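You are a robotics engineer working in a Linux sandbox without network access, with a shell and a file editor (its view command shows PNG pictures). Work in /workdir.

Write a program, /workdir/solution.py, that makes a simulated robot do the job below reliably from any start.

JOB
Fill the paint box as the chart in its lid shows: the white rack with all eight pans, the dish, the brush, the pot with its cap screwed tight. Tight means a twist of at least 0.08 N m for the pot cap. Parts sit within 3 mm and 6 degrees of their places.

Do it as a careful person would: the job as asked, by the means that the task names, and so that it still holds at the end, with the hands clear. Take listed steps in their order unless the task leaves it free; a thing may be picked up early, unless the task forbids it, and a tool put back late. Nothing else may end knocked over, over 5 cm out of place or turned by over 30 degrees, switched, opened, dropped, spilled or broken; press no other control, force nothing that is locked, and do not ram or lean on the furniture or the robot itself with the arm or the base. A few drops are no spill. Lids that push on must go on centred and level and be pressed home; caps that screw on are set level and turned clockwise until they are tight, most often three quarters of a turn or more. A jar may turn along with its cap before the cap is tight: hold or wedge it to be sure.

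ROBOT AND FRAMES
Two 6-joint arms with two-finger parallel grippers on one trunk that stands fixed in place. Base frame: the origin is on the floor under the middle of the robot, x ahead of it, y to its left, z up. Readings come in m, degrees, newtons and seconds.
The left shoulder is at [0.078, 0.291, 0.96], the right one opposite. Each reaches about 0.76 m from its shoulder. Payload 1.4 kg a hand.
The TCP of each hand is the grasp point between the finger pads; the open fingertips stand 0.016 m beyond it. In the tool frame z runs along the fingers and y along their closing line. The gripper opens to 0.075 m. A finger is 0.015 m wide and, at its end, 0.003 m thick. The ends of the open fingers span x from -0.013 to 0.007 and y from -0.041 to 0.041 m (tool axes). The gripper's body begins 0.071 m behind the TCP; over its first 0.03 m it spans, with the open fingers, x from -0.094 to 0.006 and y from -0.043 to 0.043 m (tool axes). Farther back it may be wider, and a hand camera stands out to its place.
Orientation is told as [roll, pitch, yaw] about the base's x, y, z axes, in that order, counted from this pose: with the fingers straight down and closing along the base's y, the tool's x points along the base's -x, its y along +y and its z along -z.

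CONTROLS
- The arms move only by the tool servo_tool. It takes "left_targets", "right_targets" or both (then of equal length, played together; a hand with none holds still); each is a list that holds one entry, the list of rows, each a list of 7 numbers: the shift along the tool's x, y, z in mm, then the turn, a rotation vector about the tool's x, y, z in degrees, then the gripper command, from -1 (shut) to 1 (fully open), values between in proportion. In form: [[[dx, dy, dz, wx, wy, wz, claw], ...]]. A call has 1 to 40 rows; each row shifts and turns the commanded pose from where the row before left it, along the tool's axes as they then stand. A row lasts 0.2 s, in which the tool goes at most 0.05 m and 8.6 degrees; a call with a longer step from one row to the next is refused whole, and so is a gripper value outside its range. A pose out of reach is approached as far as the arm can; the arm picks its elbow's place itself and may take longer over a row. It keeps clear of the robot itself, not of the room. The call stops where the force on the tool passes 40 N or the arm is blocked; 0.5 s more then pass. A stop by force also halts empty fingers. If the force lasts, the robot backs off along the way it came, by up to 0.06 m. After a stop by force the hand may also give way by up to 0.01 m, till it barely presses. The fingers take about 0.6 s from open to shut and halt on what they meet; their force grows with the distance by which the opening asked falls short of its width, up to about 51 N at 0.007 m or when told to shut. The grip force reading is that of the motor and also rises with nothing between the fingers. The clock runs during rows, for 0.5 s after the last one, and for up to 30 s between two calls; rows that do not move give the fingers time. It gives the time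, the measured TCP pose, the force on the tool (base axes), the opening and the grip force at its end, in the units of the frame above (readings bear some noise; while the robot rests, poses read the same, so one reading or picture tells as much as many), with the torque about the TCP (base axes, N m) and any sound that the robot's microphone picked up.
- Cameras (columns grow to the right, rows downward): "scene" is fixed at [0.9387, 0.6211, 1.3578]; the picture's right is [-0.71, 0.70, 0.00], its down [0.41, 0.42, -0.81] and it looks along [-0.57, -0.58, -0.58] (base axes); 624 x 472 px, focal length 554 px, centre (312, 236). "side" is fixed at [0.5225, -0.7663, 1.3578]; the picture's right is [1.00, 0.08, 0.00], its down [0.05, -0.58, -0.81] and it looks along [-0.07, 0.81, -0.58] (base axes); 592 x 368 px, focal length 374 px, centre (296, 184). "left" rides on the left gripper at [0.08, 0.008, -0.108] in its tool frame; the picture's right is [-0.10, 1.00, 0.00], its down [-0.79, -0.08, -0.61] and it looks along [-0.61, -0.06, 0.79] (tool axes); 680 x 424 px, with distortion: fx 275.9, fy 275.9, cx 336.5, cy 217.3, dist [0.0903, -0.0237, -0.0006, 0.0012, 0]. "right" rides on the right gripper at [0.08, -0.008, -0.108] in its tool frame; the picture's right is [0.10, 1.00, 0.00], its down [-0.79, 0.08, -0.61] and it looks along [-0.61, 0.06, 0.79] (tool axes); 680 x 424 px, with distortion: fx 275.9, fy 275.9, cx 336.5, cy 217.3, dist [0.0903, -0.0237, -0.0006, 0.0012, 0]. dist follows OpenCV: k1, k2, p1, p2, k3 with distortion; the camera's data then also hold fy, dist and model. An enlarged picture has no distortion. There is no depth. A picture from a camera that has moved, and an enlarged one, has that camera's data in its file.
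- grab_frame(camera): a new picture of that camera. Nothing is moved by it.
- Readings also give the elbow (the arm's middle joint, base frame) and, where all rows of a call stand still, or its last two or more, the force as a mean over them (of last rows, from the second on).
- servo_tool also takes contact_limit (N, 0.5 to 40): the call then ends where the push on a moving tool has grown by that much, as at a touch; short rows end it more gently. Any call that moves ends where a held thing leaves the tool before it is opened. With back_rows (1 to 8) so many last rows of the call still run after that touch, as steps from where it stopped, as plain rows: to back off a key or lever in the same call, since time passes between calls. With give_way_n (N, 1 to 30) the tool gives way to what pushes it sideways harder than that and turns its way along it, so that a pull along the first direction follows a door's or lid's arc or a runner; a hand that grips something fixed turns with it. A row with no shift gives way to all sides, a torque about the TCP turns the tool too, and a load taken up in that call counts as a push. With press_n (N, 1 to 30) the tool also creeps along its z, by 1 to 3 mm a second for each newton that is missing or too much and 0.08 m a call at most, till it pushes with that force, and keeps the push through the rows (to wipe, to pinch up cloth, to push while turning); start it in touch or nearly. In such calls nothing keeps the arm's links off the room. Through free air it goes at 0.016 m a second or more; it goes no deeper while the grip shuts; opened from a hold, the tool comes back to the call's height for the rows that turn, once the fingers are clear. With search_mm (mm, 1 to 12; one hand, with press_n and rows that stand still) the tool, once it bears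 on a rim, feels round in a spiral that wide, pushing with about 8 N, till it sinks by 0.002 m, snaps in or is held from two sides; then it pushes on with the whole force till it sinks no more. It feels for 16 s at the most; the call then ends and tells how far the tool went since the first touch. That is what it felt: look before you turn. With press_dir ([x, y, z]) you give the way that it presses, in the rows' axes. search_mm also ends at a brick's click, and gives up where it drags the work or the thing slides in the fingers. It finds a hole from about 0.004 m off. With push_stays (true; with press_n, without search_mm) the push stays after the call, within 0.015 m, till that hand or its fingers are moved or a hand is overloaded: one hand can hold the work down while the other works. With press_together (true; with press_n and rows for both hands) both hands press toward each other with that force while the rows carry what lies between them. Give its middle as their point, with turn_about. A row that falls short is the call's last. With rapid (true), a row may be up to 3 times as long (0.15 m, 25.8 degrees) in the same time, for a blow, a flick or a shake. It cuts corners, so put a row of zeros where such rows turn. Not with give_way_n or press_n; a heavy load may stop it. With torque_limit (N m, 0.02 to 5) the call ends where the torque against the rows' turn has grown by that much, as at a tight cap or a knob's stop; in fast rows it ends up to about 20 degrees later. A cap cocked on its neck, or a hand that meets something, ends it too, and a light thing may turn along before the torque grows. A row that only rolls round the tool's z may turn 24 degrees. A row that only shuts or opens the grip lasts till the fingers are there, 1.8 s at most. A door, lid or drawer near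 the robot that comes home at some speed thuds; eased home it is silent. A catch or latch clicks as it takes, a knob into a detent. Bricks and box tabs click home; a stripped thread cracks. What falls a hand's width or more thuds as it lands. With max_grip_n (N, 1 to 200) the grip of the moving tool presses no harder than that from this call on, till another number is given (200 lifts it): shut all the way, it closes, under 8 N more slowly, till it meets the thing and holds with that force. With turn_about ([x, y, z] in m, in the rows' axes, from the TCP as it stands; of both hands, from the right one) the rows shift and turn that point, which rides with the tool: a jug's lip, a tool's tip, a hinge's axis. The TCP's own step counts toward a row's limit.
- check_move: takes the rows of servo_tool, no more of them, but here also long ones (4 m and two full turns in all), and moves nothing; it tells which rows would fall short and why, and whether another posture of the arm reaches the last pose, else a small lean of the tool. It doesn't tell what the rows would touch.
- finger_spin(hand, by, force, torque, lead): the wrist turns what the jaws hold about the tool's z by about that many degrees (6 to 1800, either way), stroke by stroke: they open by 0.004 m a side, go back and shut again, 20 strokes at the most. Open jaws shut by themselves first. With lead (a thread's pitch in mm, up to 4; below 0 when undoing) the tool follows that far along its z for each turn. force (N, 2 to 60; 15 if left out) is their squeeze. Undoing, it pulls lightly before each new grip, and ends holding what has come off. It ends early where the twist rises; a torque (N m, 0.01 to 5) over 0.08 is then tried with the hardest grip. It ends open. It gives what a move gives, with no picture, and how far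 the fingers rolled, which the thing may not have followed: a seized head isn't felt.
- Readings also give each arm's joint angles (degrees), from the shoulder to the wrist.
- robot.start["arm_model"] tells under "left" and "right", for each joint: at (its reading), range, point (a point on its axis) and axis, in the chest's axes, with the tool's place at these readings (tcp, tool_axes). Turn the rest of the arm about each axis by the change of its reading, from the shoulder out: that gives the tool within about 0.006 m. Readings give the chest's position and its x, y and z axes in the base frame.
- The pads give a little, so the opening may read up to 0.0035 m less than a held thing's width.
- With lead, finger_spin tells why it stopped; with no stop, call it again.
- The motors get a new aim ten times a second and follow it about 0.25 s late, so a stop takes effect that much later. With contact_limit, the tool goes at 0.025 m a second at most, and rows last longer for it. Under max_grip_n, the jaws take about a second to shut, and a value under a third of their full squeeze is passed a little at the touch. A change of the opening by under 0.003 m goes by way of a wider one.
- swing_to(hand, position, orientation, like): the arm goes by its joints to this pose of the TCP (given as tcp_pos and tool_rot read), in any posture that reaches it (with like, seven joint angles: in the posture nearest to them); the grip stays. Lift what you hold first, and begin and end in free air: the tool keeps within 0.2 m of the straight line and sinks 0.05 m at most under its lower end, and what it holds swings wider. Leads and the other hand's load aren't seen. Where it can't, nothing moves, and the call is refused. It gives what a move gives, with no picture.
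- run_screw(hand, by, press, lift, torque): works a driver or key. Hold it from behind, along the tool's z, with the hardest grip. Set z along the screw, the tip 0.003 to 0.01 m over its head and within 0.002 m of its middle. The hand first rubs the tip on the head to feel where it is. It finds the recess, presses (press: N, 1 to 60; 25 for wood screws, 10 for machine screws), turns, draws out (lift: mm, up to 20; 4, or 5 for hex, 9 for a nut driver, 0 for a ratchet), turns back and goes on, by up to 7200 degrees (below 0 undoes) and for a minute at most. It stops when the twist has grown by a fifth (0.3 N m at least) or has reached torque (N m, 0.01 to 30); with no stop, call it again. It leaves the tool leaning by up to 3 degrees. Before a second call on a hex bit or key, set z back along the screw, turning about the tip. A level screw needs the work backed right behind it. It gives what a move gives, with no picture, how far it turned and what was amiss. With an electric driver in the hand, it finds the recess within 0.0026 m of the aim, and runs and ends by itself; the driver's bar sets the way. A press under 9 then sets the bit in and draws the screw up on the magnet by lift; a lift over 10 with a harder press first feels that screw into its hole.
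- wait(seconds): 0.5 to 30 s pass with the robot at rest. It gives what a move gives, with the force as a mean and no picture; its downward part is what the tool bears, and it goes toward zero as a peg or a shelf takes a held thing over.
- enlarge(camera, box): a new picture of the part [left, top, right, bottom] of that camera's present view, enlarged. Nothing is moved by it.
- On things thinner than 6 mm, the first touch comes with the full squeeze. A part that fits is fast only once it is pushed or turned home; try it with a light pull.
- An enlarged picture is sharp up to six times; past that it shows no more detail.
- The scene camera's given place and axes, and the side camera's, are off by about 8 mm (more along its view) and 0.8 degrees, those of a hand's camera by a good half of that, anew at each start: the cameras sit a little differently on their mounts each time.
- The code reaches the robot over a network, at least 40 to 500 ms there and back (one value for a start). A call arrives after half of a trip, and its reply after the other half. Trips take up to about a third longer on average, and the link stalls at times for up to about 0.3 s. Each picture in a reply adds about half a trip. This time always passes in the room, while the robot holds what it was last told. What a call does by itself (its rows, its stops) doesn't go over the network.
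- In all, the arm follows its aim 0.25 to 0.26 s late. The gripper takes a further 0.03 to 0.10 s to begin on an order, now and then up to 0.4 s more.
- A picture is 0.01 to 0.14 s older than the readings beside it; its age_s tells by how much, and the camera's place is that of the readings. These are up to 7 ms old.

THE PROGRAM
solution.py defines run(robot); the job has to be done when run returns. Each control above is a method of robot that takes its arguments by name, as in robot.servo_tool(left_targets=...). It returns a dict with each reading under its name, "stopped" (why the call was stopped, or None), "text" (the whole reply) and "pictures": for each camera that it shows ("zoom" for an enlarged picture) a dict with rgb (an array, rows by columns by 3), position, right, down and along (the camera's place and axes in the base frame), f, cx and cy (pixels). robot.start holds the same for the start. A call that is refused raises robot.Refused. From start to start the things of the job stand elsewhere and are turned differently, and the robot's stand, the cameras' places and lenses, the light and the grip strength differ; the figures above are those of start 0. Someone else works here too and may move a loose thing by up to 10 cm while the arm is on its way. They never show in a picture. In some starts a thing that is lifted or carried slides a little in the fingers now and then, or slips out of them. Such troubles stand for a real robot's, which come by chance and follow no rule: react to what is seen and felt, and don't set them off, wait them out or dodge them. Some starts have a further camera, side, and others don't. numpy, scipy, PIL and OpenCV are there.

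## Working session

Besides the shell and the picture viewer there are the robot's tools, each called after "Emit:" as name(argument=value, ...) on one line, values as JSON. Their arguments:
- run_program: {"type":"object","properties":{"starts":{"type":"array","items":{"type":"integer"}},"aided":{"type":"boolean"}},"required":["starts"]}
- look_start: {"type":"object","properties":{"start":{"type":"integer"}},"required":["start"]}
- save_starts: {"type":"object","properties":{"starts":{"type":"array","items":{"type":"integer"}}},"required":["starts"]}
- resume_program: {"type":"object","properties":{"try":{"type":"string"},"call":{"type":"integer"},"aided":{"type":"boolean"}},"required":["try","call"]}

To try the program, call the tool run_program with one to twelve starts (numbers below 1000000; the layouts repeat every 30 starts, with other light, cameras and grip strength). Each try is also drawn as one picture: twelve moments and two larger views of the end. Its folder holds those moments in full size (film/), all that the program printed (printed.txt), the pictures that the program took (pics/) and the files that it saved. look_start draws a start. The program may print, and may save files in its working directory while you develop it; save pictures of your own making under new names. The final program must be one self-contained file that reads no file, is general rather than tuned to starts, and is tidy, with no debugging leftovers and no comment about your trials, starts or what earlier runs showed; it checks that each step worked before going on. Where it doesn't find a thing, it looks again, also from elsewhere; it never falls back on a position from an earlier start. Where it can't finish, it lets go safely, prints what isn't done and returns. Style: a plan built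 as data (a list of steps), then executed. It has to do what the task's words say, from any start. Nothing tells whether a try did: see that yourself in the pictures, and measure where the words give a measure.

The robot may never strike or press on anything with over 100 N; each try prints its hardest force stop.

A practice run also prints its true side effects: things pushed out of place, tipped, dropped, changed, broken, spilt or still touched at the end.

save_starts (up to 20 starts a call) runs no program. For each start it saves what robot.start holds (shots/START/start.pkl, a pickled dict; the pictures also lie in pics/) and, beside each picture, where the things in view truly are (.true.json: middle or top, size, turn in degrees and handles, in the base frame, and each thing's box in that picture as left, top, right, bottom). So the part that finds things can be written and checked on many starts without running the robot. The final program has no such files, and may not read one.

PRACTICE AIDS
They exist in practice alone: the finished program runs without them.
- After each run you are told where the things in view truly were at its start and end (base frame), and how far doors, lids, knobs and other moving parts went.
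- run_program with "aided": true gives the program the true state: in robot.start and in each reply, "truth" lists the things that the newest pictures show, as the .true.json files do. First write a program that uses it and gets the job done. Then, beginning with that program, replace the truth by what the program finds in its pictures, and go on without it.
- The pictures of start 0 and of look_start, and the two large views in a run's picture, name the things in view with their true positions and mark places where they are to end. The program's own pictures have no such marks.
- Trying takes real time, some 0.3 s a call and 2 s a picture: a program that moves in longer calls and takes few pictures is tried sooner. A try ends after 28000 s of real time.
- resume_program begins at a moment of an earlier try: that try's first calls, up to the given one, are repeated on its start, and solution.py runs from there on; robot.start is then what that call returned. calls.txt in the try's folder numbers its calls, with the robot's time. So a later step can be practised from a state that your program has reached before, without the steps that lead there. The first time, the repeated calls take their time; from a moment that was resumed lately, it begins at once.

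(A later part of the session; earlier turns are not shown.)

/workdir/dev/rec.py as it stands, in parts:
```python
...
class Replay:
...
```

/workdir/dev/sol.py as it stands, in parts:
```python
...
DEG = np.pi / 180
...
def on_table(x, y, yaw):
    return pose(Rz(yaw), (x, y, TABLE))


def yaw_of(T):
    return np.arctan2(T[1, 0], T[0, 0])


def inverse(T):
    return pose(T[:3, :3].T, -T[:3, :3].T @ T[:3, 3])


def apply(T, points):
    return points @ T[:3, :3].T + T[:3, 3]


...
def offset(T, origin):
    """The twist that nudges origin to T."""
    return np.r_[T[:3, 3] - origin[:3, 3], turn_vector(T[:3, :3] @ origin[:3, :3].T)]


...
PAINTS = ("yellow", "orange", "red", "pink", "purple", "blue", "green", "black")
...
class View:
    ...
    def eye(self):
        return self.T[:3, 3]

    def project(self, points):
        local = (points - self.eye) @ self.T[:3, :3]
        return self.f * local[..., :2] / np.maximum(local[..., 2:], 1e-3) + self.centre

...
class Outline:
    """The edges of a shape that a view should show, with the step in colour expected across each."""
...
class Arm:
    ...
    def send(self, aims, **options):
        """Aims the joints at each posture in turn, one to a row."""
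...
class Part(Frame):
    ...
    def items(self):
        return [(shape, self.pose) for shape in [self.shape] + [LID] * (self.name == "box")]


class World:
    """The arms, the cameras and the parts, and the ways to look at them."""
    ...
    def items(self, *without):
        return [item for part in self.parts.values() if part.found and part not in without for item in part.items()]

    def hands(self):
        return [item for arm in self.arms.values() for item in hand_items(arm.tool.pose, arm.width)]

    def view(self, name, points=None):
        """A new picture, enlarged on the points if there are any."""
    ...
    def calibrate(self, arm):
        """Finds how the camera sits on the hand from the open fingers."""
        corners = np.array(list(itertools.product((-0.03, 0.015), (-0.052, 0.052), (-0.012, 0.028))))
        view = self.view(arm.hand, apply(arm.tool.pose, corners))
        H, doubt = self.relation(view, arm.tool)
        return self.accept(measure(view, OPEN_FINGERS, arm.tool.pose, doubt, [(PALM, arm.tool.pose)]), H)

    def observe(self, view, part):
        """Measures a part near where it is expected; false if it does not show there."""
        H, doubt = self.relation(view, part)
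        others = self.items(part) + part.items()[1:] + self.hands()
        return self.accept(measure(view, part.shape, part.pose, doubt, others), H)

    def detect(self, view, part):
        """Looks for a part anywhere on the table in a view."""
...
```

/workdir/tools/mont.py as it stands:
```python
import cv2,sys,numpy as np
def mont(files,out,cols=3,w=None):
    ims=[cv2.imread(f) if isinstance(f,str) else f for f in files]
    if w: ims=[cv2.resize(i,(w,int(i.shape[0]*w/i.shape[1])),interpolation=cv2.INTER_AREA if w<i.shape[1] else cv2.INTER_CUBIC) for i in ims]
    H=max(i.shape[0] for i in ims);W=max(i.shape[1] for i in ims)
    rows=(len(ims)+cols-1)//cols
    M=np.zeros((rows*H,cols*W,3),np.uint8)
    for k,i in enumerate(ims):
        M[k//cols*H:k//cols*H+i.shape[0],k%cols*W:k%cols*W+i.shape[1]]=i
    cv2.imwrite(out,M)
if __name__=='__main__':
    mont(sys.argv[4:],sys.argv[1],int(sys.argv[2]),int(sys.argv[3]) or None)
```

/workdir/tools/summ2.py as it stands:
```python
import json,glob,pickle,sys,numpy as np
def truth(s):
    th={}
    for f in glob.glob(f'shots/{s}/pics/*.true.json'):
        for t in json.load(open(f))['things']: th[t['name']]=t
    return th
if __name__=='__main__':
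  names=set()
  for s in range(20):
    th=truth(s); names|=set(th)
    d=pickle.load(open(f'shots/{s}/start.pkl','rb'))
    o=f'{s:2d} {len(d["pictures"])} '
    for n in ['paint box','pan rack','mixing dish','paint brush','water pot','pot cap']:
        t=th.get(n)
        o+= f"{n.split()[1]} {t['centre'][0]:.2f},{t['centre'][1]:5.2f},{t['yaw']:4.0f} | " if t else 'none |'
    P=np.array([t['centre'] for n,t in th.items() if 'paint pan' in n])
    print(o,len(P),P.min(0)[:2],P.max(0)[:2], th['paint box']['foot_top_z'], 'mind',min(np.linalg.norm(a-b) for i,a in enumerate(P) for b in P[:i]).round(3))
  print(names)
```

Emit:
run_program(starts=[0,1,2,5,6,7,8,9,10,12,13,14], aided=true)

```text
start 0: the program ran to its end; ended at 33 s after 21 calls; force stops 0; side effects: none; picture: runs/011_start0/film.png
truly, at the start (base frame, m): paint box middle [0.552, -0.029, 0.773], turned -86.0 degrees; pan rack middle [0.58, 0.307, 0.774], turned 87.0 degrees; yellow paint pan middle [0.497, 0.373, 0.768], turned 154.0 degrees; orange paint pan middle [0.437, -0.002, 0.768], turned -87.0 degrees; red paint pan middle [0.471, 0.133, 0.768], turned 168.0 degrees; pink paint pan middle [0.432, -0.1, 0.768], turned -112.0 degrees; purple paint pan middle [0.418, 0.371, 0.768], turned -148.0 degrees; blue paint pan middle [0.497, 0.262, 0.768], turned 74.0 degrees; green paint pan middle [0.415, 0.077, 0.768], turned -135.0 degrees; black paint pan middle [0.403, 0.201, 0.768], turned -32.0 degrees; mixing dish middle [0.562, -0.261, 0.768], turned -154.0 degrees; water pot middle [0.709, -0.157, 0.774], turned 75.0 degrees; paint brush middle [0.418, -0.283, 0.766], turned -97.0 degrees; pot cap middle [0.494, -0.368, 0.766], turned -114.0 degrees;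 paint box lid middle [0.664, -0.02, 0.836], turned to 110.0 degrees (shut 0.0, open 110.0); gold star middle [0.49, -0.44, 0.782], turned -91.0 degrees
truly, at the end (base frame, m): paint box middle [0.552, -0.029, 0.773], turned -86.0 degrees; pan rack middle [0.58, 0.307, 0.774], turned 87.0 degrees; yellow paint pan middle [0.497, 0.373, 0.768], turned 154.0 degrees; orange paint pan middle [0.437, -0.002, 0.768], turned -87.0 degrees; red paint pan middle [0.471, 0.133, 0.768], turned 168.0 degrees; pink paint pan middle [0.432, -0.1, 0.768], turned -112.0 degrees; purple paint pan middle [0.418, 0.371, 0.768], turned -148.0 degrees; blue paint pan middle [0.497, 0.262, 0.768], turned 74.0 degrees; green paint pan middle [0.415, 0.077, 0.768], turned -135.0 degrees; black paint pan middle [0.403, 0.201, 0.768], turned -32.0 degrees; mixing dish middle [0.562, -0.261, 0.768], turned -154.0 degrees; water pot middle [0.709, -0.157, 0.774], turned 75.0 degrees; paint brush middle [0.418, -0.283, 0.766], turned -97.0 degrees; pot cap middle [0.494, -0.368, 0.766], turned -114.0 degrees; gold star middle [0.49, -0.44, 0.782], turned -91.0 degrees; cross beam middle [0.46, -0.585, 0.765], turned -86.0 degrees
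truly, parts that move: paint box lid turns from 0 (shut) to 110 (open) degrees: 110 at the start, 110 to 110 on the way, 110 at the end

start 1: the program ran to its end; ended at 30 s after 21 calls; force stops 0; side effects: none; picture: runs/011_start1/film.png
truly, at the start (base frame, m): paint box middle [0.595, -0.08, 0.773], turned -90.0 degrees; pan rack middle [0.636, 0.203, 0.774], turned -90.0 degrees; yellow paint pan middle [0.567, 0.309, 0.768], turned -144.0 degrees; orange paint pan middle [0.516, 0.126, 0.768], turned -23.0 degrees; red paint pan middle [0.554, 0.26, 0.768], turned -115.0 degrees; pink paint pan middle [0.475, 0.04, 0.768], turned -119.0 degrees; purple paint pan middle [0.468, 0.092, 0.768], turned 75.0 degrees; blue paint pan middle [0.487, 0.257, 0.768], turned 6.0 degrees; green paint pan middle [0.574, 0.192, 0.768], turned -50.0 degrees; black paint pan middle [0.464, -0.025, 0.768], turned -85.0 degrees; mixing dish middle [0.645, -0.356, 0.768], turned -102.0 degrees; water pot middle [0.783, -0.251, 0.774], turned -87.0 degrees; paint brush middle [0.51, -0.32, 0.766], turned -93.0 degrees; pot cap middle [0.585, -0.25, 0.766], turned 76.0 degrees; gold star middle [0.54, -0.49, 0.782], turned -91.0 degrees; paint box lid middle [0.708, -0.08, 0.836], turned to 110.0 degrees (shut 0.0, open 110.0)
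truly, at the end (base frame, m): paint box middle [0.595, -0.08, 0.773], turned -90.0 degrees; pan rack middle [0.636, 0.203, 0.774], turned -90.0 degrees; yellow paint pan middle [0.567, 0.309, 0.768], turned -144.0 degrees; orange paint pan middle [0.516, 0.126, 0.768], turned -23.0 degrees; red paint pan middle [0.554, 0.26, 0.768], turned -115.0 degrees; pink paint pan middle [0.475, 0.04, 0.768], turned -119.0 degrees; purple paint pan middle [0.468, 0.092, 0.768], turned 75.0 degrees; blue paint pan middle [0.487, 0.257, 0.768], turned 6.0 degrees; green paint pan middle [0.574, 0.192, 0.768], turned -50.0 degrees; black paint pan middle [0.464, -0.025, 0.768], turned -85.0 degrees; mixing dish middle [0.645, -0.356, 0.768], turned -102.0 degrees; water pot middle [0.783, -0.251, 0.774], turned -87.0 degrees; paint brush middle [0.51, -0.32, 0.766], turned -93.0 degrees; pot cap middle [0.585, -0.25, 0.766], turned 76.0 degrees; gold star middle [0.54, -0.49, 0.782], turned -91.0 degrees; cross beam middle [0.51, -0.635, 0.765], turned -86.0 degrees
truly, parts that move: paint box lid turns from 0 (shut) to 110 (open) degrees: 110 at the start, 110 to 110 on the way, 110 at the end

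start 2: the program ran to its end; ended at 30 s after 21 calls; force stops 0; side effects: none; picture: runs/011_start2/film.png
truly, at the start (base frame, m): paint box middle [0.441, -0.133, 0.773], turned -87.0 degrees; pan rack middle [0.506, 0.195, 0.774], turned -93.0 degrees; yellow paint pan middle [0.305, 0.052, 0.768], turned 84.0 degrees; orange paint pan middle [0.468, 0.048, 0.768], turned 37.0 degrees; red paint pan middle [0.403, 0.181, 0.768], turned 14.0 degrees; pink paint pan middle [0.311, -0.082, 0.768], turned -121.0 degrees; purple paint pan middle [0.397, 0.041, 0.768], turned -71.0 degrees; blue paint pan middle [0.348, 0.236, 0.768], turned -56.0 degrees; green paint pan middle [0.363, 0.109, 0.768], turned 168.0 degrees; black paint pan middle [0.419, 0.088, 0.768], turned 127.0 degrees; mixing dish middle [0.62, -0.341, 0.768], turned -60.0 degrees; water pot middle [0.473, -0.363, 0.774], turned 79.0 degrees; paint brush middle [0.382, -0.4, 0.766], turned -94.0 degrees; pot cap middle [0.471, -0.44, 0.766], turned -14.0 degrees; paint box lid middle [0.553, -0.128, 0.836], turned to 110.0 degrees (shut 0.0, open 110.0); gold star middle [0.39, -0.54, 0.782], turned -91.0 degrees
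truly, at the end (base frame, m): paint box middle [0.441, -0.133, 0.773], turned -87.0 degrees; pan rack middle [0.506, 0.195, 0.774], turned -93.0 degrees; yellow paint pan middle [0.305, 0.052, 0.768], turned 84.0 degrees; orange paint pan middle [0.468, 0.048, 0.768], turned 37.0 degrees; red paint pan middle [0.403, 0.181, 0.768], turned 14.0 degrees; pink paint pan middle [0.311, -0.082, 0.768], turned -121.0 degrees; purple paint pan middle [0.397, 0.041, 0.768], turned -71.0 degrees; blue paint pan middle [0.348, 0.236, 0.768], turned -56.0 degrees; green paint pan middle [0.363, 0.109, 0.768], turned 168.0 degrees; black paint pan middle [0.419, 0.088, 0.768], turned 127.0 degrees; mixing dish middle [0.62, -0.341, 0.768], turned -60.0 degrees; water pot middle [0.473, -0.363, 0.774], turned 79.0 degrees; paint brush middle [0.382, -0.4, 0.766], turned -94.0 degrees; pot cap middle [0.471, -0.44, 0.766], turned -14.0 degrees; gold star middle [0.39, -0.54, 0.782], turned -91.0 degrees; paint box lid middle [0.553, -0.128, 0.836], turned to 110.0 degrees (shut 0.0, open 110.0)
truly, parts that move: paint box lid turns from 0 (shut) to 110 (open) degrees: 110 at the start, 110 to 110 on the way, 110 at the end

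start 5: the program ran to its end; ended at 32 s after 21 calls; force stops 0; side effects: none; picture: runs/011_start5/film.png
truly, at the start (base frame, m): paint box middle [0.606, -0.106, 0.773], turned -90.0 degrees; pan rack middle [0.636, 0.227, 0.774], turned -83.0 degrees; yellow paint pan middle [0.481, 0.233, 0.768], turned -65.0 degrees; orange paint pan middle [0.493, 0.095, 0.768], turned -159.0 degrees; red paint pan middle [0.553, 0.264, 0.768], turned 176.0 degrees; pink paint pan middle [0.48, -0.088, 0.768], turned 97.0 degrees; purple paint pan middle [0.503, -0.035, 0.768], turned 108.0 degrees; blue paint pan middle [0.505, 0.314, 0.768], turned 175.0 degrees; green paint pan middle [0.448, 0.135, 0.768], turned -29.0 degrees; black paint pan middle [0.547, 0.183, 0.768], turned 150.0 degrees; mixing dish middle [0.606, -0.343, 0.768], turned -7.0 degrees; water pot middle [0.729, -0.351, 0.774], turned 73.0 degrees; paint brush middle [0.515, -0.304, 0.766], turned -89.0 degrees; pot cap middle [0.467, -0.298, 0.766], turned -79.0 degrees; gold star middle [0.54, -0.49, 0.782], turned -91.0 degrees; cross beam middle [0.51, -0.635, 0.765], turned -86.0 degrees
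truly, at the end (base frame, m): paint box middle [0.606, -0.106, 0.773], turned -90.0 degrees; pan rack middle [0.636, 0.227, 0.774], turned -83.0 degrees; yellow paint pan middle [0.481, 0.233, 0.768], turned -65.0 degrees; orange paint pan middle [0.493, 0.095, 0.768], turned -159.0 degrees; red paint pan middle [0.553, 0.264, 0.768], turned 176.0 degrees; pink paint pan middle [0.48, -0.088, 0.768], turned 97.0 degrees; purple paint pan middle [0.503, -0.035, 0.768], turned 108.0 degrees; blue paint pan middle [0.505, 0.314, 0.768], turned 175.0 degrees; green paint pan middle [0.448, 0.135, 0.768], turned -29.0 degrees; black paint pan middle [0.547, 0.183, 0.768], turned 150.0 degrees; mixing dish middle [0.606, -0.343, 0.768], turned -7.0 degrees; water pot middle [0.729, -0.351, 0.774], turned 73.0 degrees; paint brush middle [0.515, -0.304, 0.766], turned -89.0 degrees; pot cap middle [0.467, -0.298, 0.766], turned -79.0 degrees; gold star middle [0.54, -0.49, 0.782], turned -91.0 degrees; cross beam middle [0.51, -0.635, 0.765], turned -86.0 degrees
truly, parts that move: paint box lid turns from 0 (shut) to 110 (open) degrees: 110 at the start, 110 to 110 on the way, 110 at the end

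start 6: the program ran to its end; ended at 32 s after 21 calls; force stops 0; side effects: none; picture: runs/011_start6/film.png
truly, at the start (base frame, m): paint box middle [0.433, -0.184, 0.773], turned -91.0 degrees; pan rack middle [0.508, 0.083, 0.774], turned -90.0 degrees; yellow paint pan middle [0.435, 0.058, 0.768], turned 40.0 degrees; orange paint pan middle [0.371, 0.003, 0.768], turned -74.0 degrees; red paint pan middle [0.439, 0.169, 0.768], turned 99.0 degrees; pink paint pan middle [0.338, 0.084, 0.768], turned -70.0 degrees; purple paint pan middle [0.307, 0.183, 0.768], turned 39.0 degrees; blue paint pan middle [0.346, 0.134, 0.768], turned 101.0 degrees; green paint pan middle [0.32, -0.16, 0.768], turned -36.0 degrees; black paint pan middle [0.389, 0.202, 0.768], turned -110.0 degrees; mixing dish middle [0.506, -0.428, 0.768], turned 59.0 degrees; water pot middle [0.634, -0.374, 0.774], turned -163.0 degrees; paint brush middle [0.317, -0.35, 0.766], turned -99.0 degrees; pot cap middle [0.397, -0.401, 0.766], turned -14.0 degrees; paint box lid middle [0.546, -0.187, 0.836], turned to 110.0 degrees (shut 0.0, open 110.0); folded glasses middle [0.578, 0.02, 0.781], turned -86.0 degrees
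truly, at the end (base frame, m): paint box middle [0.433, -0.184, 0.773], turned -91.0 degrees; pan rack middle [0.508, 0.083, 0.774], turned -90.0 degrees; yellow paint pan middle [0.435, 0.058, 0.768], turned 40.0 degrees; orange paint pan middle [0.371, 0.003, 0.768], turned -74.0 degrees; red paint pan middle [0.439, 0.169, 0.768], turned 99.0 degrees; pink paint pan middle [0.338, 0.084, 0.768], turned -70.0 degrees; purple paint pan middle [0.307, 0.183, 0.768], turned 39.0 degrees; blue paint pan middle [0.346, 0.134, 0.768], turned 101.0 degrees; green paint pan middle [0.32, -0.16, 0.768], turned -36.0 degrees; black paint pan middle [0.389, 0.202, 0.768], turned -110.0 degrees; mixing dish middle [0.506, -0.428, 0.768], turned 59.0 degrees; water pot middle [0.634, -0.374, 0.774], turned -163.0 degrees; paint brush middle [0.317, -0.35, 0.766], turned -99.0 degrees; pot cap middle [0.397, -0.401, 0.766], turned -14.0 degrees; paint box lid middle [0.546, -0.187, 0.836], turned to 110.0 degrees (shut 0.0, open 110.0); gold star middle [0.39, -0.59, 0.782], turned -91.0 degrees
truly, parts that move: paint box lid turns from 0 (shut) to 110 (open) degrees: 110 at the start, 110 to 110 on the way, 110 at the end

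start 7: the program ran to its end; ended at 34 s after 21 calls; force stops 0; side effects: none; picture: runs/011_start7/film.png
truly, at the start (base frame, m): paint box middle [0.624, -0.055, 0.773], turned -95.0 degrees; pan rack middle [0.64, 0.25, 0.774], turned -86.0 degrees; yellow paint pan middle [0.57, 0.216, 0.768], turned 28.0 degrees; orange paint pan middle [0.499, 0.096, 0.768], turned 63.0 degrees; red paint pan middle [0.552, 0.348, 0.768], turned -2.0 degrees; pink paint pan middle [0.485, 0.033, 0.768], turned 166.0 degrees; purple paint pan middle [0.524, 0.265, 0.768], turned -26.0 degrees; blue paint pan middle [0.475, 0.207, 0.768], turned -122.0 degrees; green paint pan middle [0.699, 0.292, 0.768], turned 123.0 degrees; black paint pan middle [0.572, 0.154, 0.768], turned 164.0 degrees; mixing dish middle [0.6, -0.27, 0.768], turned 74.0 degrees; water pot middle [0.487, -0.048, 0.774], turned -161.0 degrees; paint brush middle [0.513, -0.218, 0.766], turned -89.0 degrees; pot cap middle [0.463, -0.139, 0.766], turned -11.0 degrees; gold star middle [0.54, -0.44, 0.782], turned -91.0 degrees
truly, at the end (base frame, m): paint box middle [0.624, -0.055, 0.773], turned -95.0 degrees; pan rack middle [0.64, 0.25, 0.774], turned -86.0 degrees; yellow paint pan middle [0.57, 0.216, 0.768], turned 28.0 degrees; orange paint pan middle [0.499, 0.096, 0.768], turned 63.0 degrees; red paint pan middle [0.552, 0.348, 0.768], turned -2.0 degrees; pink paint pan middle [0.485, 0.033, 0.768], turned 166.0 degrees; purple paint pan middle [0.524, 0.265, 0.768], turned -26.0 degrees; blue paint pan middle [0.475, 0.207, 0.768], turned -122.0 degrees; green paint pan middle [0.699, 0.292, 0.768], turned 123.0 degrees; black paint pan middle [0.572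, 0.154, 0.768], turned 164.0 degrees; mixing dish middle [0.6, -0.27, 0.768], turned 74.0 degrees; water pot middle [0.487, -0.048, 0.774], turned -161.0 degrees; paint brush middle [0.513, -0.218, 0.766], turned -89.0 degrees; pot cap middle [0.463, -0.139, 0.766], turned -11.0 degrees; gold star middle [0.54, -0.44, 0.782], turned -91.0 degrees; cross beam middle [0.51, -0.585, 0.765], turned -86.0 degrees
truly, parts that move: paint box lid turns from 0 (shut) to 110 (open) degrees: 110 at the start, 110 to 110 on the way, 110 at the end

start 8: the program ran to its end; ended at 29 s after 21 calls; force stops 0; side effects: none; picture: runs/011_start8/film.png
truly, at the start (base frame, m): paint box middle [0.535, -0.05, 0.773], turned -82.0 degrees; pan rack middle [0.511, 0.367, 0.774], turned 90.0 degrees; yellow paint pan middle [0.392, 0.147, 0.768], turned -3.0 degrees; orange paint pan middle [0.35, 0.335, 0.768], turned 162.0 degrees; red paint pan middle [0.429, 0.267, 0.768], turned -117.0 degrees; pink paint pan middle [0.505, 0.196, 0.768], turned 105.0 degrees; purple paint pan middle [0.437, 0.186, 0.768], turned 42.0 degrees; blue paint pan middle [0.428, 0.377, 0.768], turned 79.0 degrees; green paint pan middle [0.445, 0.122, 0.768], turned 76.0 degrees; black paint pan middle [0.396, 0.018, 0.768], turned 101.0 degrees; mixing dish middle [0.668, -0.284, 0.768], turned 94.0 degrees; water pot middle [0.391, -0.058, 0.774], turned -95.0 degrees; paint brush middle [0.465, -0.292, 0.766], turned -57.0 degrees; pot cap middle [0.36, -0.334, 0.766], turned -159.0 degrees; paint box lid middle [0.647, -0.035, 0.836], turned to 110.0 degrees (shut 0.0, open 110.0)
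truly, at the end (base frame, m): paint box middle [0.535, -0.05, 0.773], turned -82.0 degrees; pan rack middle [0.511, 0.367, 0.774], turned 90.0 degrees; yellow paint pan middle [0.392, 0.147, 0.768], turned -3.0 degrees; orange paint pan middle [0.35, 0.335, 0.768], turned 162.0 degrees; red paint pan middle [0.429, 0.267, 0.768], turned -117.0 degrees; pink paint pan middle [0.505, 0.196, 0.768], turned 105.0 degrees; purple paint pan middle [0.437, 0.186, 0.768], turned 42.0 degrees; blue paint pan middle [0.428, 0.377, 0.768], turned 79.0 degrees; green paint pan middle [0.445, 0.122, 0.768], turned 76.0 degrees; black paint pan middle [0.396, 0.018, 0.768], turned 101.0 degrees; mixing dish middle [0.668, -0.284, 0.768], turned 94.0 degrees; water pot middle [0.391, -0.058, 0.774], turned -95.0 degrees; paint brush middle [0.465, -0.292, 0.766], turned -57.0 degrees; pot cap middle [0.36, -0.334, 0.766], turned -159.0 degrees; gold star middle [0.44, -0.44, 0.782], turned -91.0 degrees; turntable middle [0.56, -0.445, 0.858], turned -87.0 degrees
truly, parts that move: paint box lid turns from 0 (shut) to 110 (open) degrees: 110 at the start, 110 to 110 on the way, 110 at the end

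start 9: the program ran to its end; ended at 29 s after 21 calls; force stops 0; side effects: none; picture: runs/011_start9/film.png
truly, at the start (base frame, m): paint box middle [0.505, -0.133, 0.773], turned -93.0 degrees; pan rack middle [0.561, 0.149, 0.774], turned -92.0 degrees; yellow paint pan middle [0.426, 0.117, 0.768], turned -86.0 degrees; orange paint pan middle [0.382, 0.004, 0.768], turned -14.0 degrees; red paint pan middle [0.423, 0.174, 0.768], turned 48.0 degrees; pink paint pan middle [0.374, -0.05, 0.768], turned 77.0 degrees; purple paint pan middle [0.371, 0.209, 0.768], turned 45.0 degrees; blue paint pan middle [0.404, 0.069, 0.768], turned 42.0 degrees; green paint pan middle [0.455, 0.043, 0.768], turned -15.0 degrees; black paint pan middle [0.483, 0.186, 0.768], turned -63.0 degrees; mixing dish middle [0.505, -0.319, 0.768], turned 0.0 degrees; water pot middle [0.39, -0.165, 0.774], turned -79.0 degrees; paint brush middle [0.381, -0.316, 0.766], turned -97.0 degrees; pot cap middle [0.643, -0.223, 0.766], turned 100.0 degrees; paint box lid middle [0.618, -0.14, 0.836], turned to 110.0 degrees (shut 0.0, open 110.0); folded glasses middle [0.628, 0.07, 0.781], turned -86.0 degrees
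truly, at the end (base frame, m): paint box middle [0.505, -0.133, 0.773], turned -93.0 degrees; pan rack middle [0.561, 0.149, 0.774], turned -92.0 degrees; yellow paint pan middle [0.426, 0.117, 0.768], turned -86.0 degrees; orange paint pan middle [0.382, 0.004, 0.768], turned -14.0 degrees; red paint pan middle [0.423, 0.174, 0.768], turned 48.0 degrees; pink paint pan middle [0.374, -0.05, 0.768], turned 77.0 degrees; purple paint pan middle [0.371, 0.209, 0.768], turned 45.0 degrees; blue paint pan middle [0.404, 0.069, 0.768], turned 42.0 degrees; green paint pan middle [0.455, 0.043, 0.768], turned -15.0 degrees; black paint pan middle [0.483, 0.186, 0.768], turned -63.0 degrees; mixing dish middle [0.505, -0.319, 0.768], turned 0.0 degrees; water pot middle [0.39, -0.165, 0.774], turned -79.0 degrees; paint brush middle [0.381, -0.316, 0.766], turned -97.0 degrees; pot cap middle [0.643, -0.223, 0.766], turned 100.0 degrees; gold star middle [0.44, -0.54, 0.782], turned -91.0 degrees; turntable middle [0.56, -0.545, 0.858], turned -87.0 degrees
truly, parts that move: paint box lid turns from 0 (shut) to 110 (open) degrees: 110 at the start, 110 to 110 on the way, 110 at the end

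start 10: the program ran to its end; ended at 30 s after 21 calls; force stops 0; side effects: none; picture: runs/011_start10/film.png
truly, at the start (base frame, m): paint box middle [0.607, -0.052, 0.773], turned -87.0 degrees; pan rack middle [0.63, 0.273, 0.774], turned 91.0 degrees; yellow paint pan middle [0.451, 0.212, 0.768], turned -26.0 degrees; orange paint pan middle [0.562, 0.169, 0.768], turned 23.0 degrees; red paint pan middle [0.556, 0.366, 0.768], turned -141.0 degrees; pink paint pan middle [0.564, 0.292, 0.768], turned -157.0 degrees; purple paint pan middle [0.49, 0.136, 0.768], turned 123.0 degrees; blue paint pan middle [0.498, 0.185, 0.768], turned 84.0 degrees; green paint pan middle [0.467, 0.333, 0.768], turned 55.0 degrees; black paint pan middle [0.489, 0.034, 0.768], turned -156.0 degrees; mixing dish middle [0.597, -0.242, 0.768], turned -151.0 degrees; water pot middle [0.487, -0.071, 0.774], turned 92.0 degrees; paint brush middle [0.478, -0.249, 0.766], turned -76.0 degrees; pot cap middle [0.538, -0.372, 0.766], turned 128.0 degrees; gold star middle [0.54, -0.44, 0.782], turned -91.0 degrees; paint box lid middle [0.719, -0.047, 0.836], turned to 110.0 degrees (shut 0.0, open 110.0)
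truly, at the end (base frame, m): paint box middle [0.607, -0.052, 0.773], turned -87.0 degrees; pan rack middle [0.63, 0.273, 0.774], turned 91.0 degrees; yellow paint pan middle [0.451, 0.212, 0.768], turned -26.0 degrees; orange paint pan middle [0.562, 0.169, 0.768], turned 23.0 degrees; red paint pan middle [0.556, 0.366, 0.768], turned -141.0 degrees; pink paint pan middle [0.564, 0.292, 0.768], turned -157.0 degrees; purple paint pan middle [0.49, 0.136, 0.768], turned 123.0 degrees; blue paint pan middle [0.498, 0.185, 0.768], turned 84.0 degrees; green paint pan middle [0.467, 0.333, 0.768], turned 55.0 degrees; black paint pan middle [0.489, 0.034, 0.768], turned -156.0 degrees; mixing dish middle [0.597, -0.242, 0.768], turned -151.0 degrees; water pot middle [0.487, -0.071, 0.774], turned 92.0 degrees; paint brush middle [0.478, -0.249, 0.766], turned -76.0 degrees; pot cap middle [0.538, -0.372, 0.766], turned 128.0 degrees; gold star middle [0.54, -0.44, 0.782], turned -91.0 degrees; cross beam middle [0.51, -0.585, 0.765], turned -86.0 degrees
truly, parts that move: paint box lid turns from 0 (shut) to 110 (open) degrees: 110 at the start, 110 to 110 on the way, 110 at the end

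start 12: the program ran to its end; ended at 29 s after 21 calls; force stops 0; side effects: none; picture: runs/011_start12/film.png
truly, at the start (base frame, m): paint box middle [0.59, -0.102, 0.773], turned -94.0 degrees; pan rack middle [0.623, 0.182, 0.774], turned -89.0 degrees; yellow paint pan middle [0.685, 0.188, 0.768], turned 156.0 degrees; orange paint pan middle [0.573, 0.165, 0.768], turned -169.0 degrees; red paint pan middle [0.474, 0.199, 0.768], turned -144.0 degrees; pink paint pan middle [0.493, 0.144, 0.768], turned 87.0 degrees; purple paint pan middle [0.536, 0.076, 0.768], turned -170.0 degrees; blue paint pan middle [0.464, 0.093, 0.768], turned 27.0 degrees; green paint pan middle [0.455, 0.003, 0.768], turned 137.0 degrees; black paint pan middle [0.475, -0.093, 0.768], turned -108.0 degrees; mixing dish middle [0.758, -0.355, 0.768], turned 147.0 degrees; water pot middle [0.56, -0.432, 0.774], turned 32.0 degrees; paint brush middle [0.468, -0.357, 0.766], turned -98.0 degrees; pot cap middle [0.652, -0.353, 0.766], turned -19.0 degrees
truly, at the end (base frame, m): paint box middle [0.59, -0.102, 0.773], turned -94.0 degrees; pan rack middle [0.623, 0.182, 0.774], turned -89.0 degrees; yellow paint pan middle [0.685, 0.188, 0.768], turned 156.0 degrees; orange paint pan middle [0.573, 0.165, 0.768], turned -169.0 degrees; red paint pan middle [0.474, 0.199, 0.768], turned -144.0 degrees; pink paint pan middle [0.493, 0.144, 0.768], turned 87.0 degrees; purple paint pan middle [0.536, 0.076, 0.768], turned -170.0 degrees; blue paint pan middle [0.464, 0.093, 0.768], turned 27.0 degrees; green paint pan middle [0.455, 0.003, 0.768], turned 137.0 degrees; black paint pan middle [0.475, -0.093, 0.768], turned -108.0 degrees; mixing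 dish middle [0.758, -0.355, 0.768], turned 147.0 degrees; water pot middle [0.56, -0.432, 0.774], turned 32.0 degrees; paint brush middle [0.468, -0.357, 0.766], turned -98.0 degrees; pot cap middle [0.652, -0.353, 0.766], turned -19.0 degrees; gold star middle [0.54, -0.54, 0.782], turned -91.0 degrees
truly, parts that move: paint box lid turns from 0 (shut) to 110 (open) degrees: 110 at the start, 110 to 110 on the way, 110 at the end

start 13: the program ran to its end; ended at 27 s after 21 calls; force stops 0; side effects: none; picture: runs/011_start13/film.png
truly, at the start (base frame, m): paint box middle [0.503, 0.023, 0.773], turned -91.0 degrees; pan rack middle [0.521, 0.335, 0.774], turned -87.0 degrees; yellow paint pan middle [0.405, 0.316, 0.768], turned 44.0 degrees; orange paint pan middle [0.436, 0.194, 0.768], turned 27.0 degrees; red paint pan middle [0.444, 0.399, 0.768], turned -173.0 degrees; pink paint pan middle [0.343, 0.117, 0.768], turned -18.0 degrees; purple paint pan middle [0.364, 0.17, 0.768], turned 136.0 degrees; blue paint pan middle [0.458, 0.335, 0.768], turned 23.0 degrees; green paint pan middle [0.442, 0.247, 0.768], turned -156.0 degrees; black paint pan middle [0.709, 0.252, 0.768], turned 4.0 degrees; mixing dish middle [0.596, -0.2, 0.768], turned -13.0 degrees; water pot middle [0.357, -0.234, 0.774], turned -155.0 degrees; paint brush middle [0.453, -0.254, 0.766], turned -106.0 degrees; pot cap middle [0.365, -0.102, 0.766], turned 29.0 degrees; folded glasses middle [0.628, 0.22, 0.781], turned -86.0 degrees; paint box lid middle [0.615, 0.022, 0.836], turned to 110.0 degrees (shut 0.0, open 110.0)
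truly, at the end (base frame, m): paint box middle [0.503, 0.023, 0.773], turned -91.0 degrees; pan rack middle [0.521, 0.335, 0.774], turned -87.0 degrees; yellow paint pan middle [0.405, 0.316, 0.768], turned 44.0 degrees; orange paint pan middle [0.436, 0.194, 0.768], turned 27.0 degrees; red paint pan middle [0.444, 0.399, 0.768], turned -173.0 degrees; pink paint pan middle [0.343, 0.117, 0.768], turned -18.0 degrees; purple paint pan middle [0.364, 0.17, 0.768], turned 136.0 degrees; blue paint pan middle [0.458, 0.335, 0.768], turned 23.0 degrees; green paint pan middle [0.442, 0.247, 0.768], turned -156.0 degrees; black paint pan middle [0.709, 0.252, 0.768], turned 4.0 degrees; mixing dish middle [0.596, -0.2, 0.768], turned -13.0 degrees; water pot middle [0.357, -0.234, 0.774], turned -155.0 degrees; paint brush middle [0.453, -0.254, 0.766], turned -106.0 degrees; pot cap middle [0.365, -0.102, 0.766], turned 29.0 degrees; gold star middle [0.44, -0.39, 0.782], turned -91.0 degrees; cross beam middle [0.41, -0.535, 0.765], turned -86.0 degrees
truly, parts that move: paint box lid turns from 0 (shut) to 110 (open) degrees: 110 at the start, 110 to 110 on the way, 110 at the end

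start 14: the program ran to its end; ended at 36 s after 21 calls; force stops 0; side effects: none; picture: runs/011_start14/film.png
truly, at the start (base frame, m): paint box middle [0.545, -0.13, 0.773], turned -90.0 degrees; pan rack middle [0.603, 0.163, 0.774], turned -86.0 degrees; yellow paint pan middle [0.525, 0.216, 0.768], turned 32.0 degrees; orange paint pan middle [0.426, 0.113, 0.768], turned -165.0 degrees; red paint pan middle [0.48, 0.256, 0.768], turned 179.0 degrees; pink paint pan middle [0.432, 0.004, 0.768], turned 37.0 degrees; purple paint pan middle [0.441, 0.211, 0.768], turned -168.0 degrees; blue paint pan middle [0.53, 0.096, 0.768], turned -60.0 degrees; green paint pan middle [0.481, 0.182, 0.768], turned -13.0 degrees; black paint pan middle [0.417, -0.077, 0.768], turned 29.0 degrees; mixing dish middle [0.547, -0.409, 0.768], turned -35.0 degrees; water pot middle [0.429, -0.202, 0.774], turned -22.0 degrees; paint brush middle [0.463, -0.367, 0.766], turned -91.0 degrees; pot cap middle [0.391, -0.28, 0.766], turned 20.0 degrees; paint box lid middle [0.657, -0.13, 0.836], turned to 110.0 degrees (shut 0.0, open 110.0); gold star middle [0.49, -0.54, 0.782], turned -91.0 degrees
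truly, at the end (base frame, m): paint box middle [0.545, -0.13, 0.773], turned -90.0 degrees; pan rack middle [0.603, 0.163, 0.774], turned -86.0 degrees; yellow paint pan middle [0.525, 0.216, 0.768], turned 32.0 degrees; orange paint pan middle [0.426, 0.113, 0.768], turned -165.0 degrees; red paint pan middle [0.48, 0.256, 0.768], turned 179.0 degrees; pink paint pan middle [0.432, 0.004, 0.768], turned 37.0 degrees; purple paint pan middle [0.441, 0.211, 0.768], turned -168.0 degrees; blue paint pan middle [0.53, 0.096, 0.768], turned -60.0 degrees; green paint pan middle [0.481, 0.182, 0.768], turned -13.0 degrees; black paint pan middle [0.417, -0.077, 0.768], turned 29.0 degrees; mixing dish middle [0.547, -0.409, 0.768], turned -35.0 degrees; water pot middle [0.429, -0.202, 0.774], turned -22.0 degrees; paint brush middle [0.463, -0.367, 0.766], turned -91.0 degrees; pot cap middle [0.391, -0.28, 0.766], turned 20.0 degrees; gold star middle [0.49, -0.54, 0.782], turned -91.0 degrees; turntable middle [0.61, -0.545, 0.858], turned -87.0 degrees
truly, parts that move: paint box lid turns from 0 (shut) to 110 (open) degrees: 110 at the start, 110 to 110 on the way, 110 at the end
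```

```bash
cd /workdir && cat > dev/dbg.py <<'E'
import sys; sys.path.insert(0,'/workdir/tools')
from sol import *
import sol
from mont import mont
np.set_printoptions(precision=2,suppress=True,linewidth=170)
U=np.repeat([1e3,1/DEG],3)
NAME={'paint box':'box','pan rack':'rack','mixing dish':'dish','paint brush':'brush','water pot':'pot','pot cap':'cap',**{c+' paint pan':c for c in PAINTS}}
def tpose(t): return on_table(*t['centre'][:2],(t['yaw']+90)*DEG)
def truths(tr): return {NAME[n]:tpose(t) for n,t in tr.items() if n in NAME}
def perr(name,T,Tt):
    per={'pot':90,'cap':1e-3,'box':360,'brush':360}.get(name,180);d=(yaw_of(T)-yaw_of(Tt))/DEG
    return np.r_[(T[:2,3]-Tt[:2,3])*1e3,(d+per/2)%per-per/2]
def draw(view,items,k=1,others=()):
    im=cv2.resize(np.clip(view.rgb[:,:,::-1],0,255).astype(np.uint8),None,fx=k,fy=k,interpolation=cv2.INTER_CUBIC)
    for i,(shape,T) in enumerate(items):
        o=Outline(view,shape,T,[*items[:i],*items[i+1:],*others],2000,1.5)
        for u in view.project(apply(T,o.points)): cv2.circle(im,tuple(int(x) for x in (((u+.5)*k-.5)*8).round()),5,(0,255,0),-1,cv2.LINE_AA,3)
    return im
E
cat > tools/s1.py <<'E'
import sys,time; sys.path.insert(0,'dev')
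from dbg import *
from rec import *
from summ2 import truth
Q=[]
om=sol.measure
def m(*a):
    f=om(*a);Q.append(f.quality);return f
sol.measure=m
for st in map(int,sys.argv[1].split(',')):
    r=Replay(f'011_start{st}');w=World(r);tr=truths(truth(st));t0=time.time();ims=[];line=''
    for k in range(4):
        for h,a in w.arms.items():
            a.send([a.q])
            if r.log[r.i+1][0]=='servo_tool': a.send([a.q])
            if k in (0,3):
                w.calibrate(a);line+=f' cal{h[0]}{Q[-1]:.2f}'
                if k==3: line+=str((offset(inverse(a.mount)@a.camera.local,np.eye(4))*U).round(1))
            v=w.view(h);t=''
            for p in w.parts.values():
                Q.clear()
                if p.found: w.observe(v,p);t+=f' {p.name[:3]}:{Q[-1]:.2f}' if Q[-1]>0 else ''
            for p in w.parts.values():
                Q.clear()
                if not p.found: 
                    if w.detect(v,p): t+=f' +{p.name}:{max(Q):.2f}'+('!!' if np.abs(perr(p.name,p.pose,tr[p.name])[:2]).max()>45 else '')
                    elif Q and max(Q)>.25: t+=f' ?{p.name}:{max(Q):.2f}'
            if len(sys.argv)>2: print(k,h,'%.2f'%v.exposure,t)
            v.T=v.camera.pose;ims.append(draw(v,w.items(),1,w.hands()))
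    E=np.array([perr(n,p.pose,tr[n]) for n,p in w.parts.items() if p.found])
    print(st,'%.0fs'%(time.time()-t0),line,'missing',[n for n,p in w.parts.items() if not p.found],'mean',E.mean(0),'max',np.abs(E-E.mean(0)).max(0))
    mont(ims[:6],'view/a.png',2)
E
python tools/s1.py 0 v
```

```text
0 left 0.98  +box:0.69 +rack:0.67 +dish:0.77 +brush:0.53 +yellow:0.91 +orange:0.37!! ?red:0.29 +pink:0.90 +purple:0.93 +blue:0.94 +black:0.91
0 right 0.96  box:0.75 rac:0.66 dis:0.57 bru:0.62 ora:0.03 pin:0.96 blu:0.94 bla:0.87 +red:0.86 +green:0.95 +cap:0.82
1 left 1.06  box:0.76 rac:0.60 dis:0.65 bru:0.11 yel:0.95 red:0.23 pin:0.90 pur:0.44 blu:0.95 gre:0.87 bla:0.65
1 right 1.10  box:0.77 rac:0.60 dis:0.63 bru:0.29 ora:0.11 red:0.92 pin:0.97 blu:0.00 gre:0.94 cap:0.90
2 left 1.04  box:0.76 rac:0.61 dis:0.76 yel:0.89 red:0.15 pin:0.86 pur:0.81 blu:0.89 gre:0.84 bla:0.72 cap:0.11
2 right 1.04  box:0.77 rac:0.76 dis:0.67 bru:0.57 ora:0.17 red:0.80 pin:0.95 blu:0.51 gre:0.93 cap:0.85 +pot:0.67
3 left 1.04  box:0.76 rac:0.65 dis:0.61 yel:0.89 red:0.19 pin:0.90 pur:0.95 blu:0.95 gre:0.30 bla:0.67
3 right 1.02  box:0.80 rac:0.69 dis:0.66 bru:0.52 pot:0.71 ora:0.36 red:0.91 pin:0.95 gre:0.95 cap:0.81
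0 8s  call0.64 calr0.72 call0.88[-5.3 -4.4 -0.8  0.3 -0.1  0.1] calr0.88[-5.   3.3  5.3 -0.1  0.2  0.1] missing [] mean [  8.36 -19.51   5.68] max [  9.64 257.9   73.89]
```

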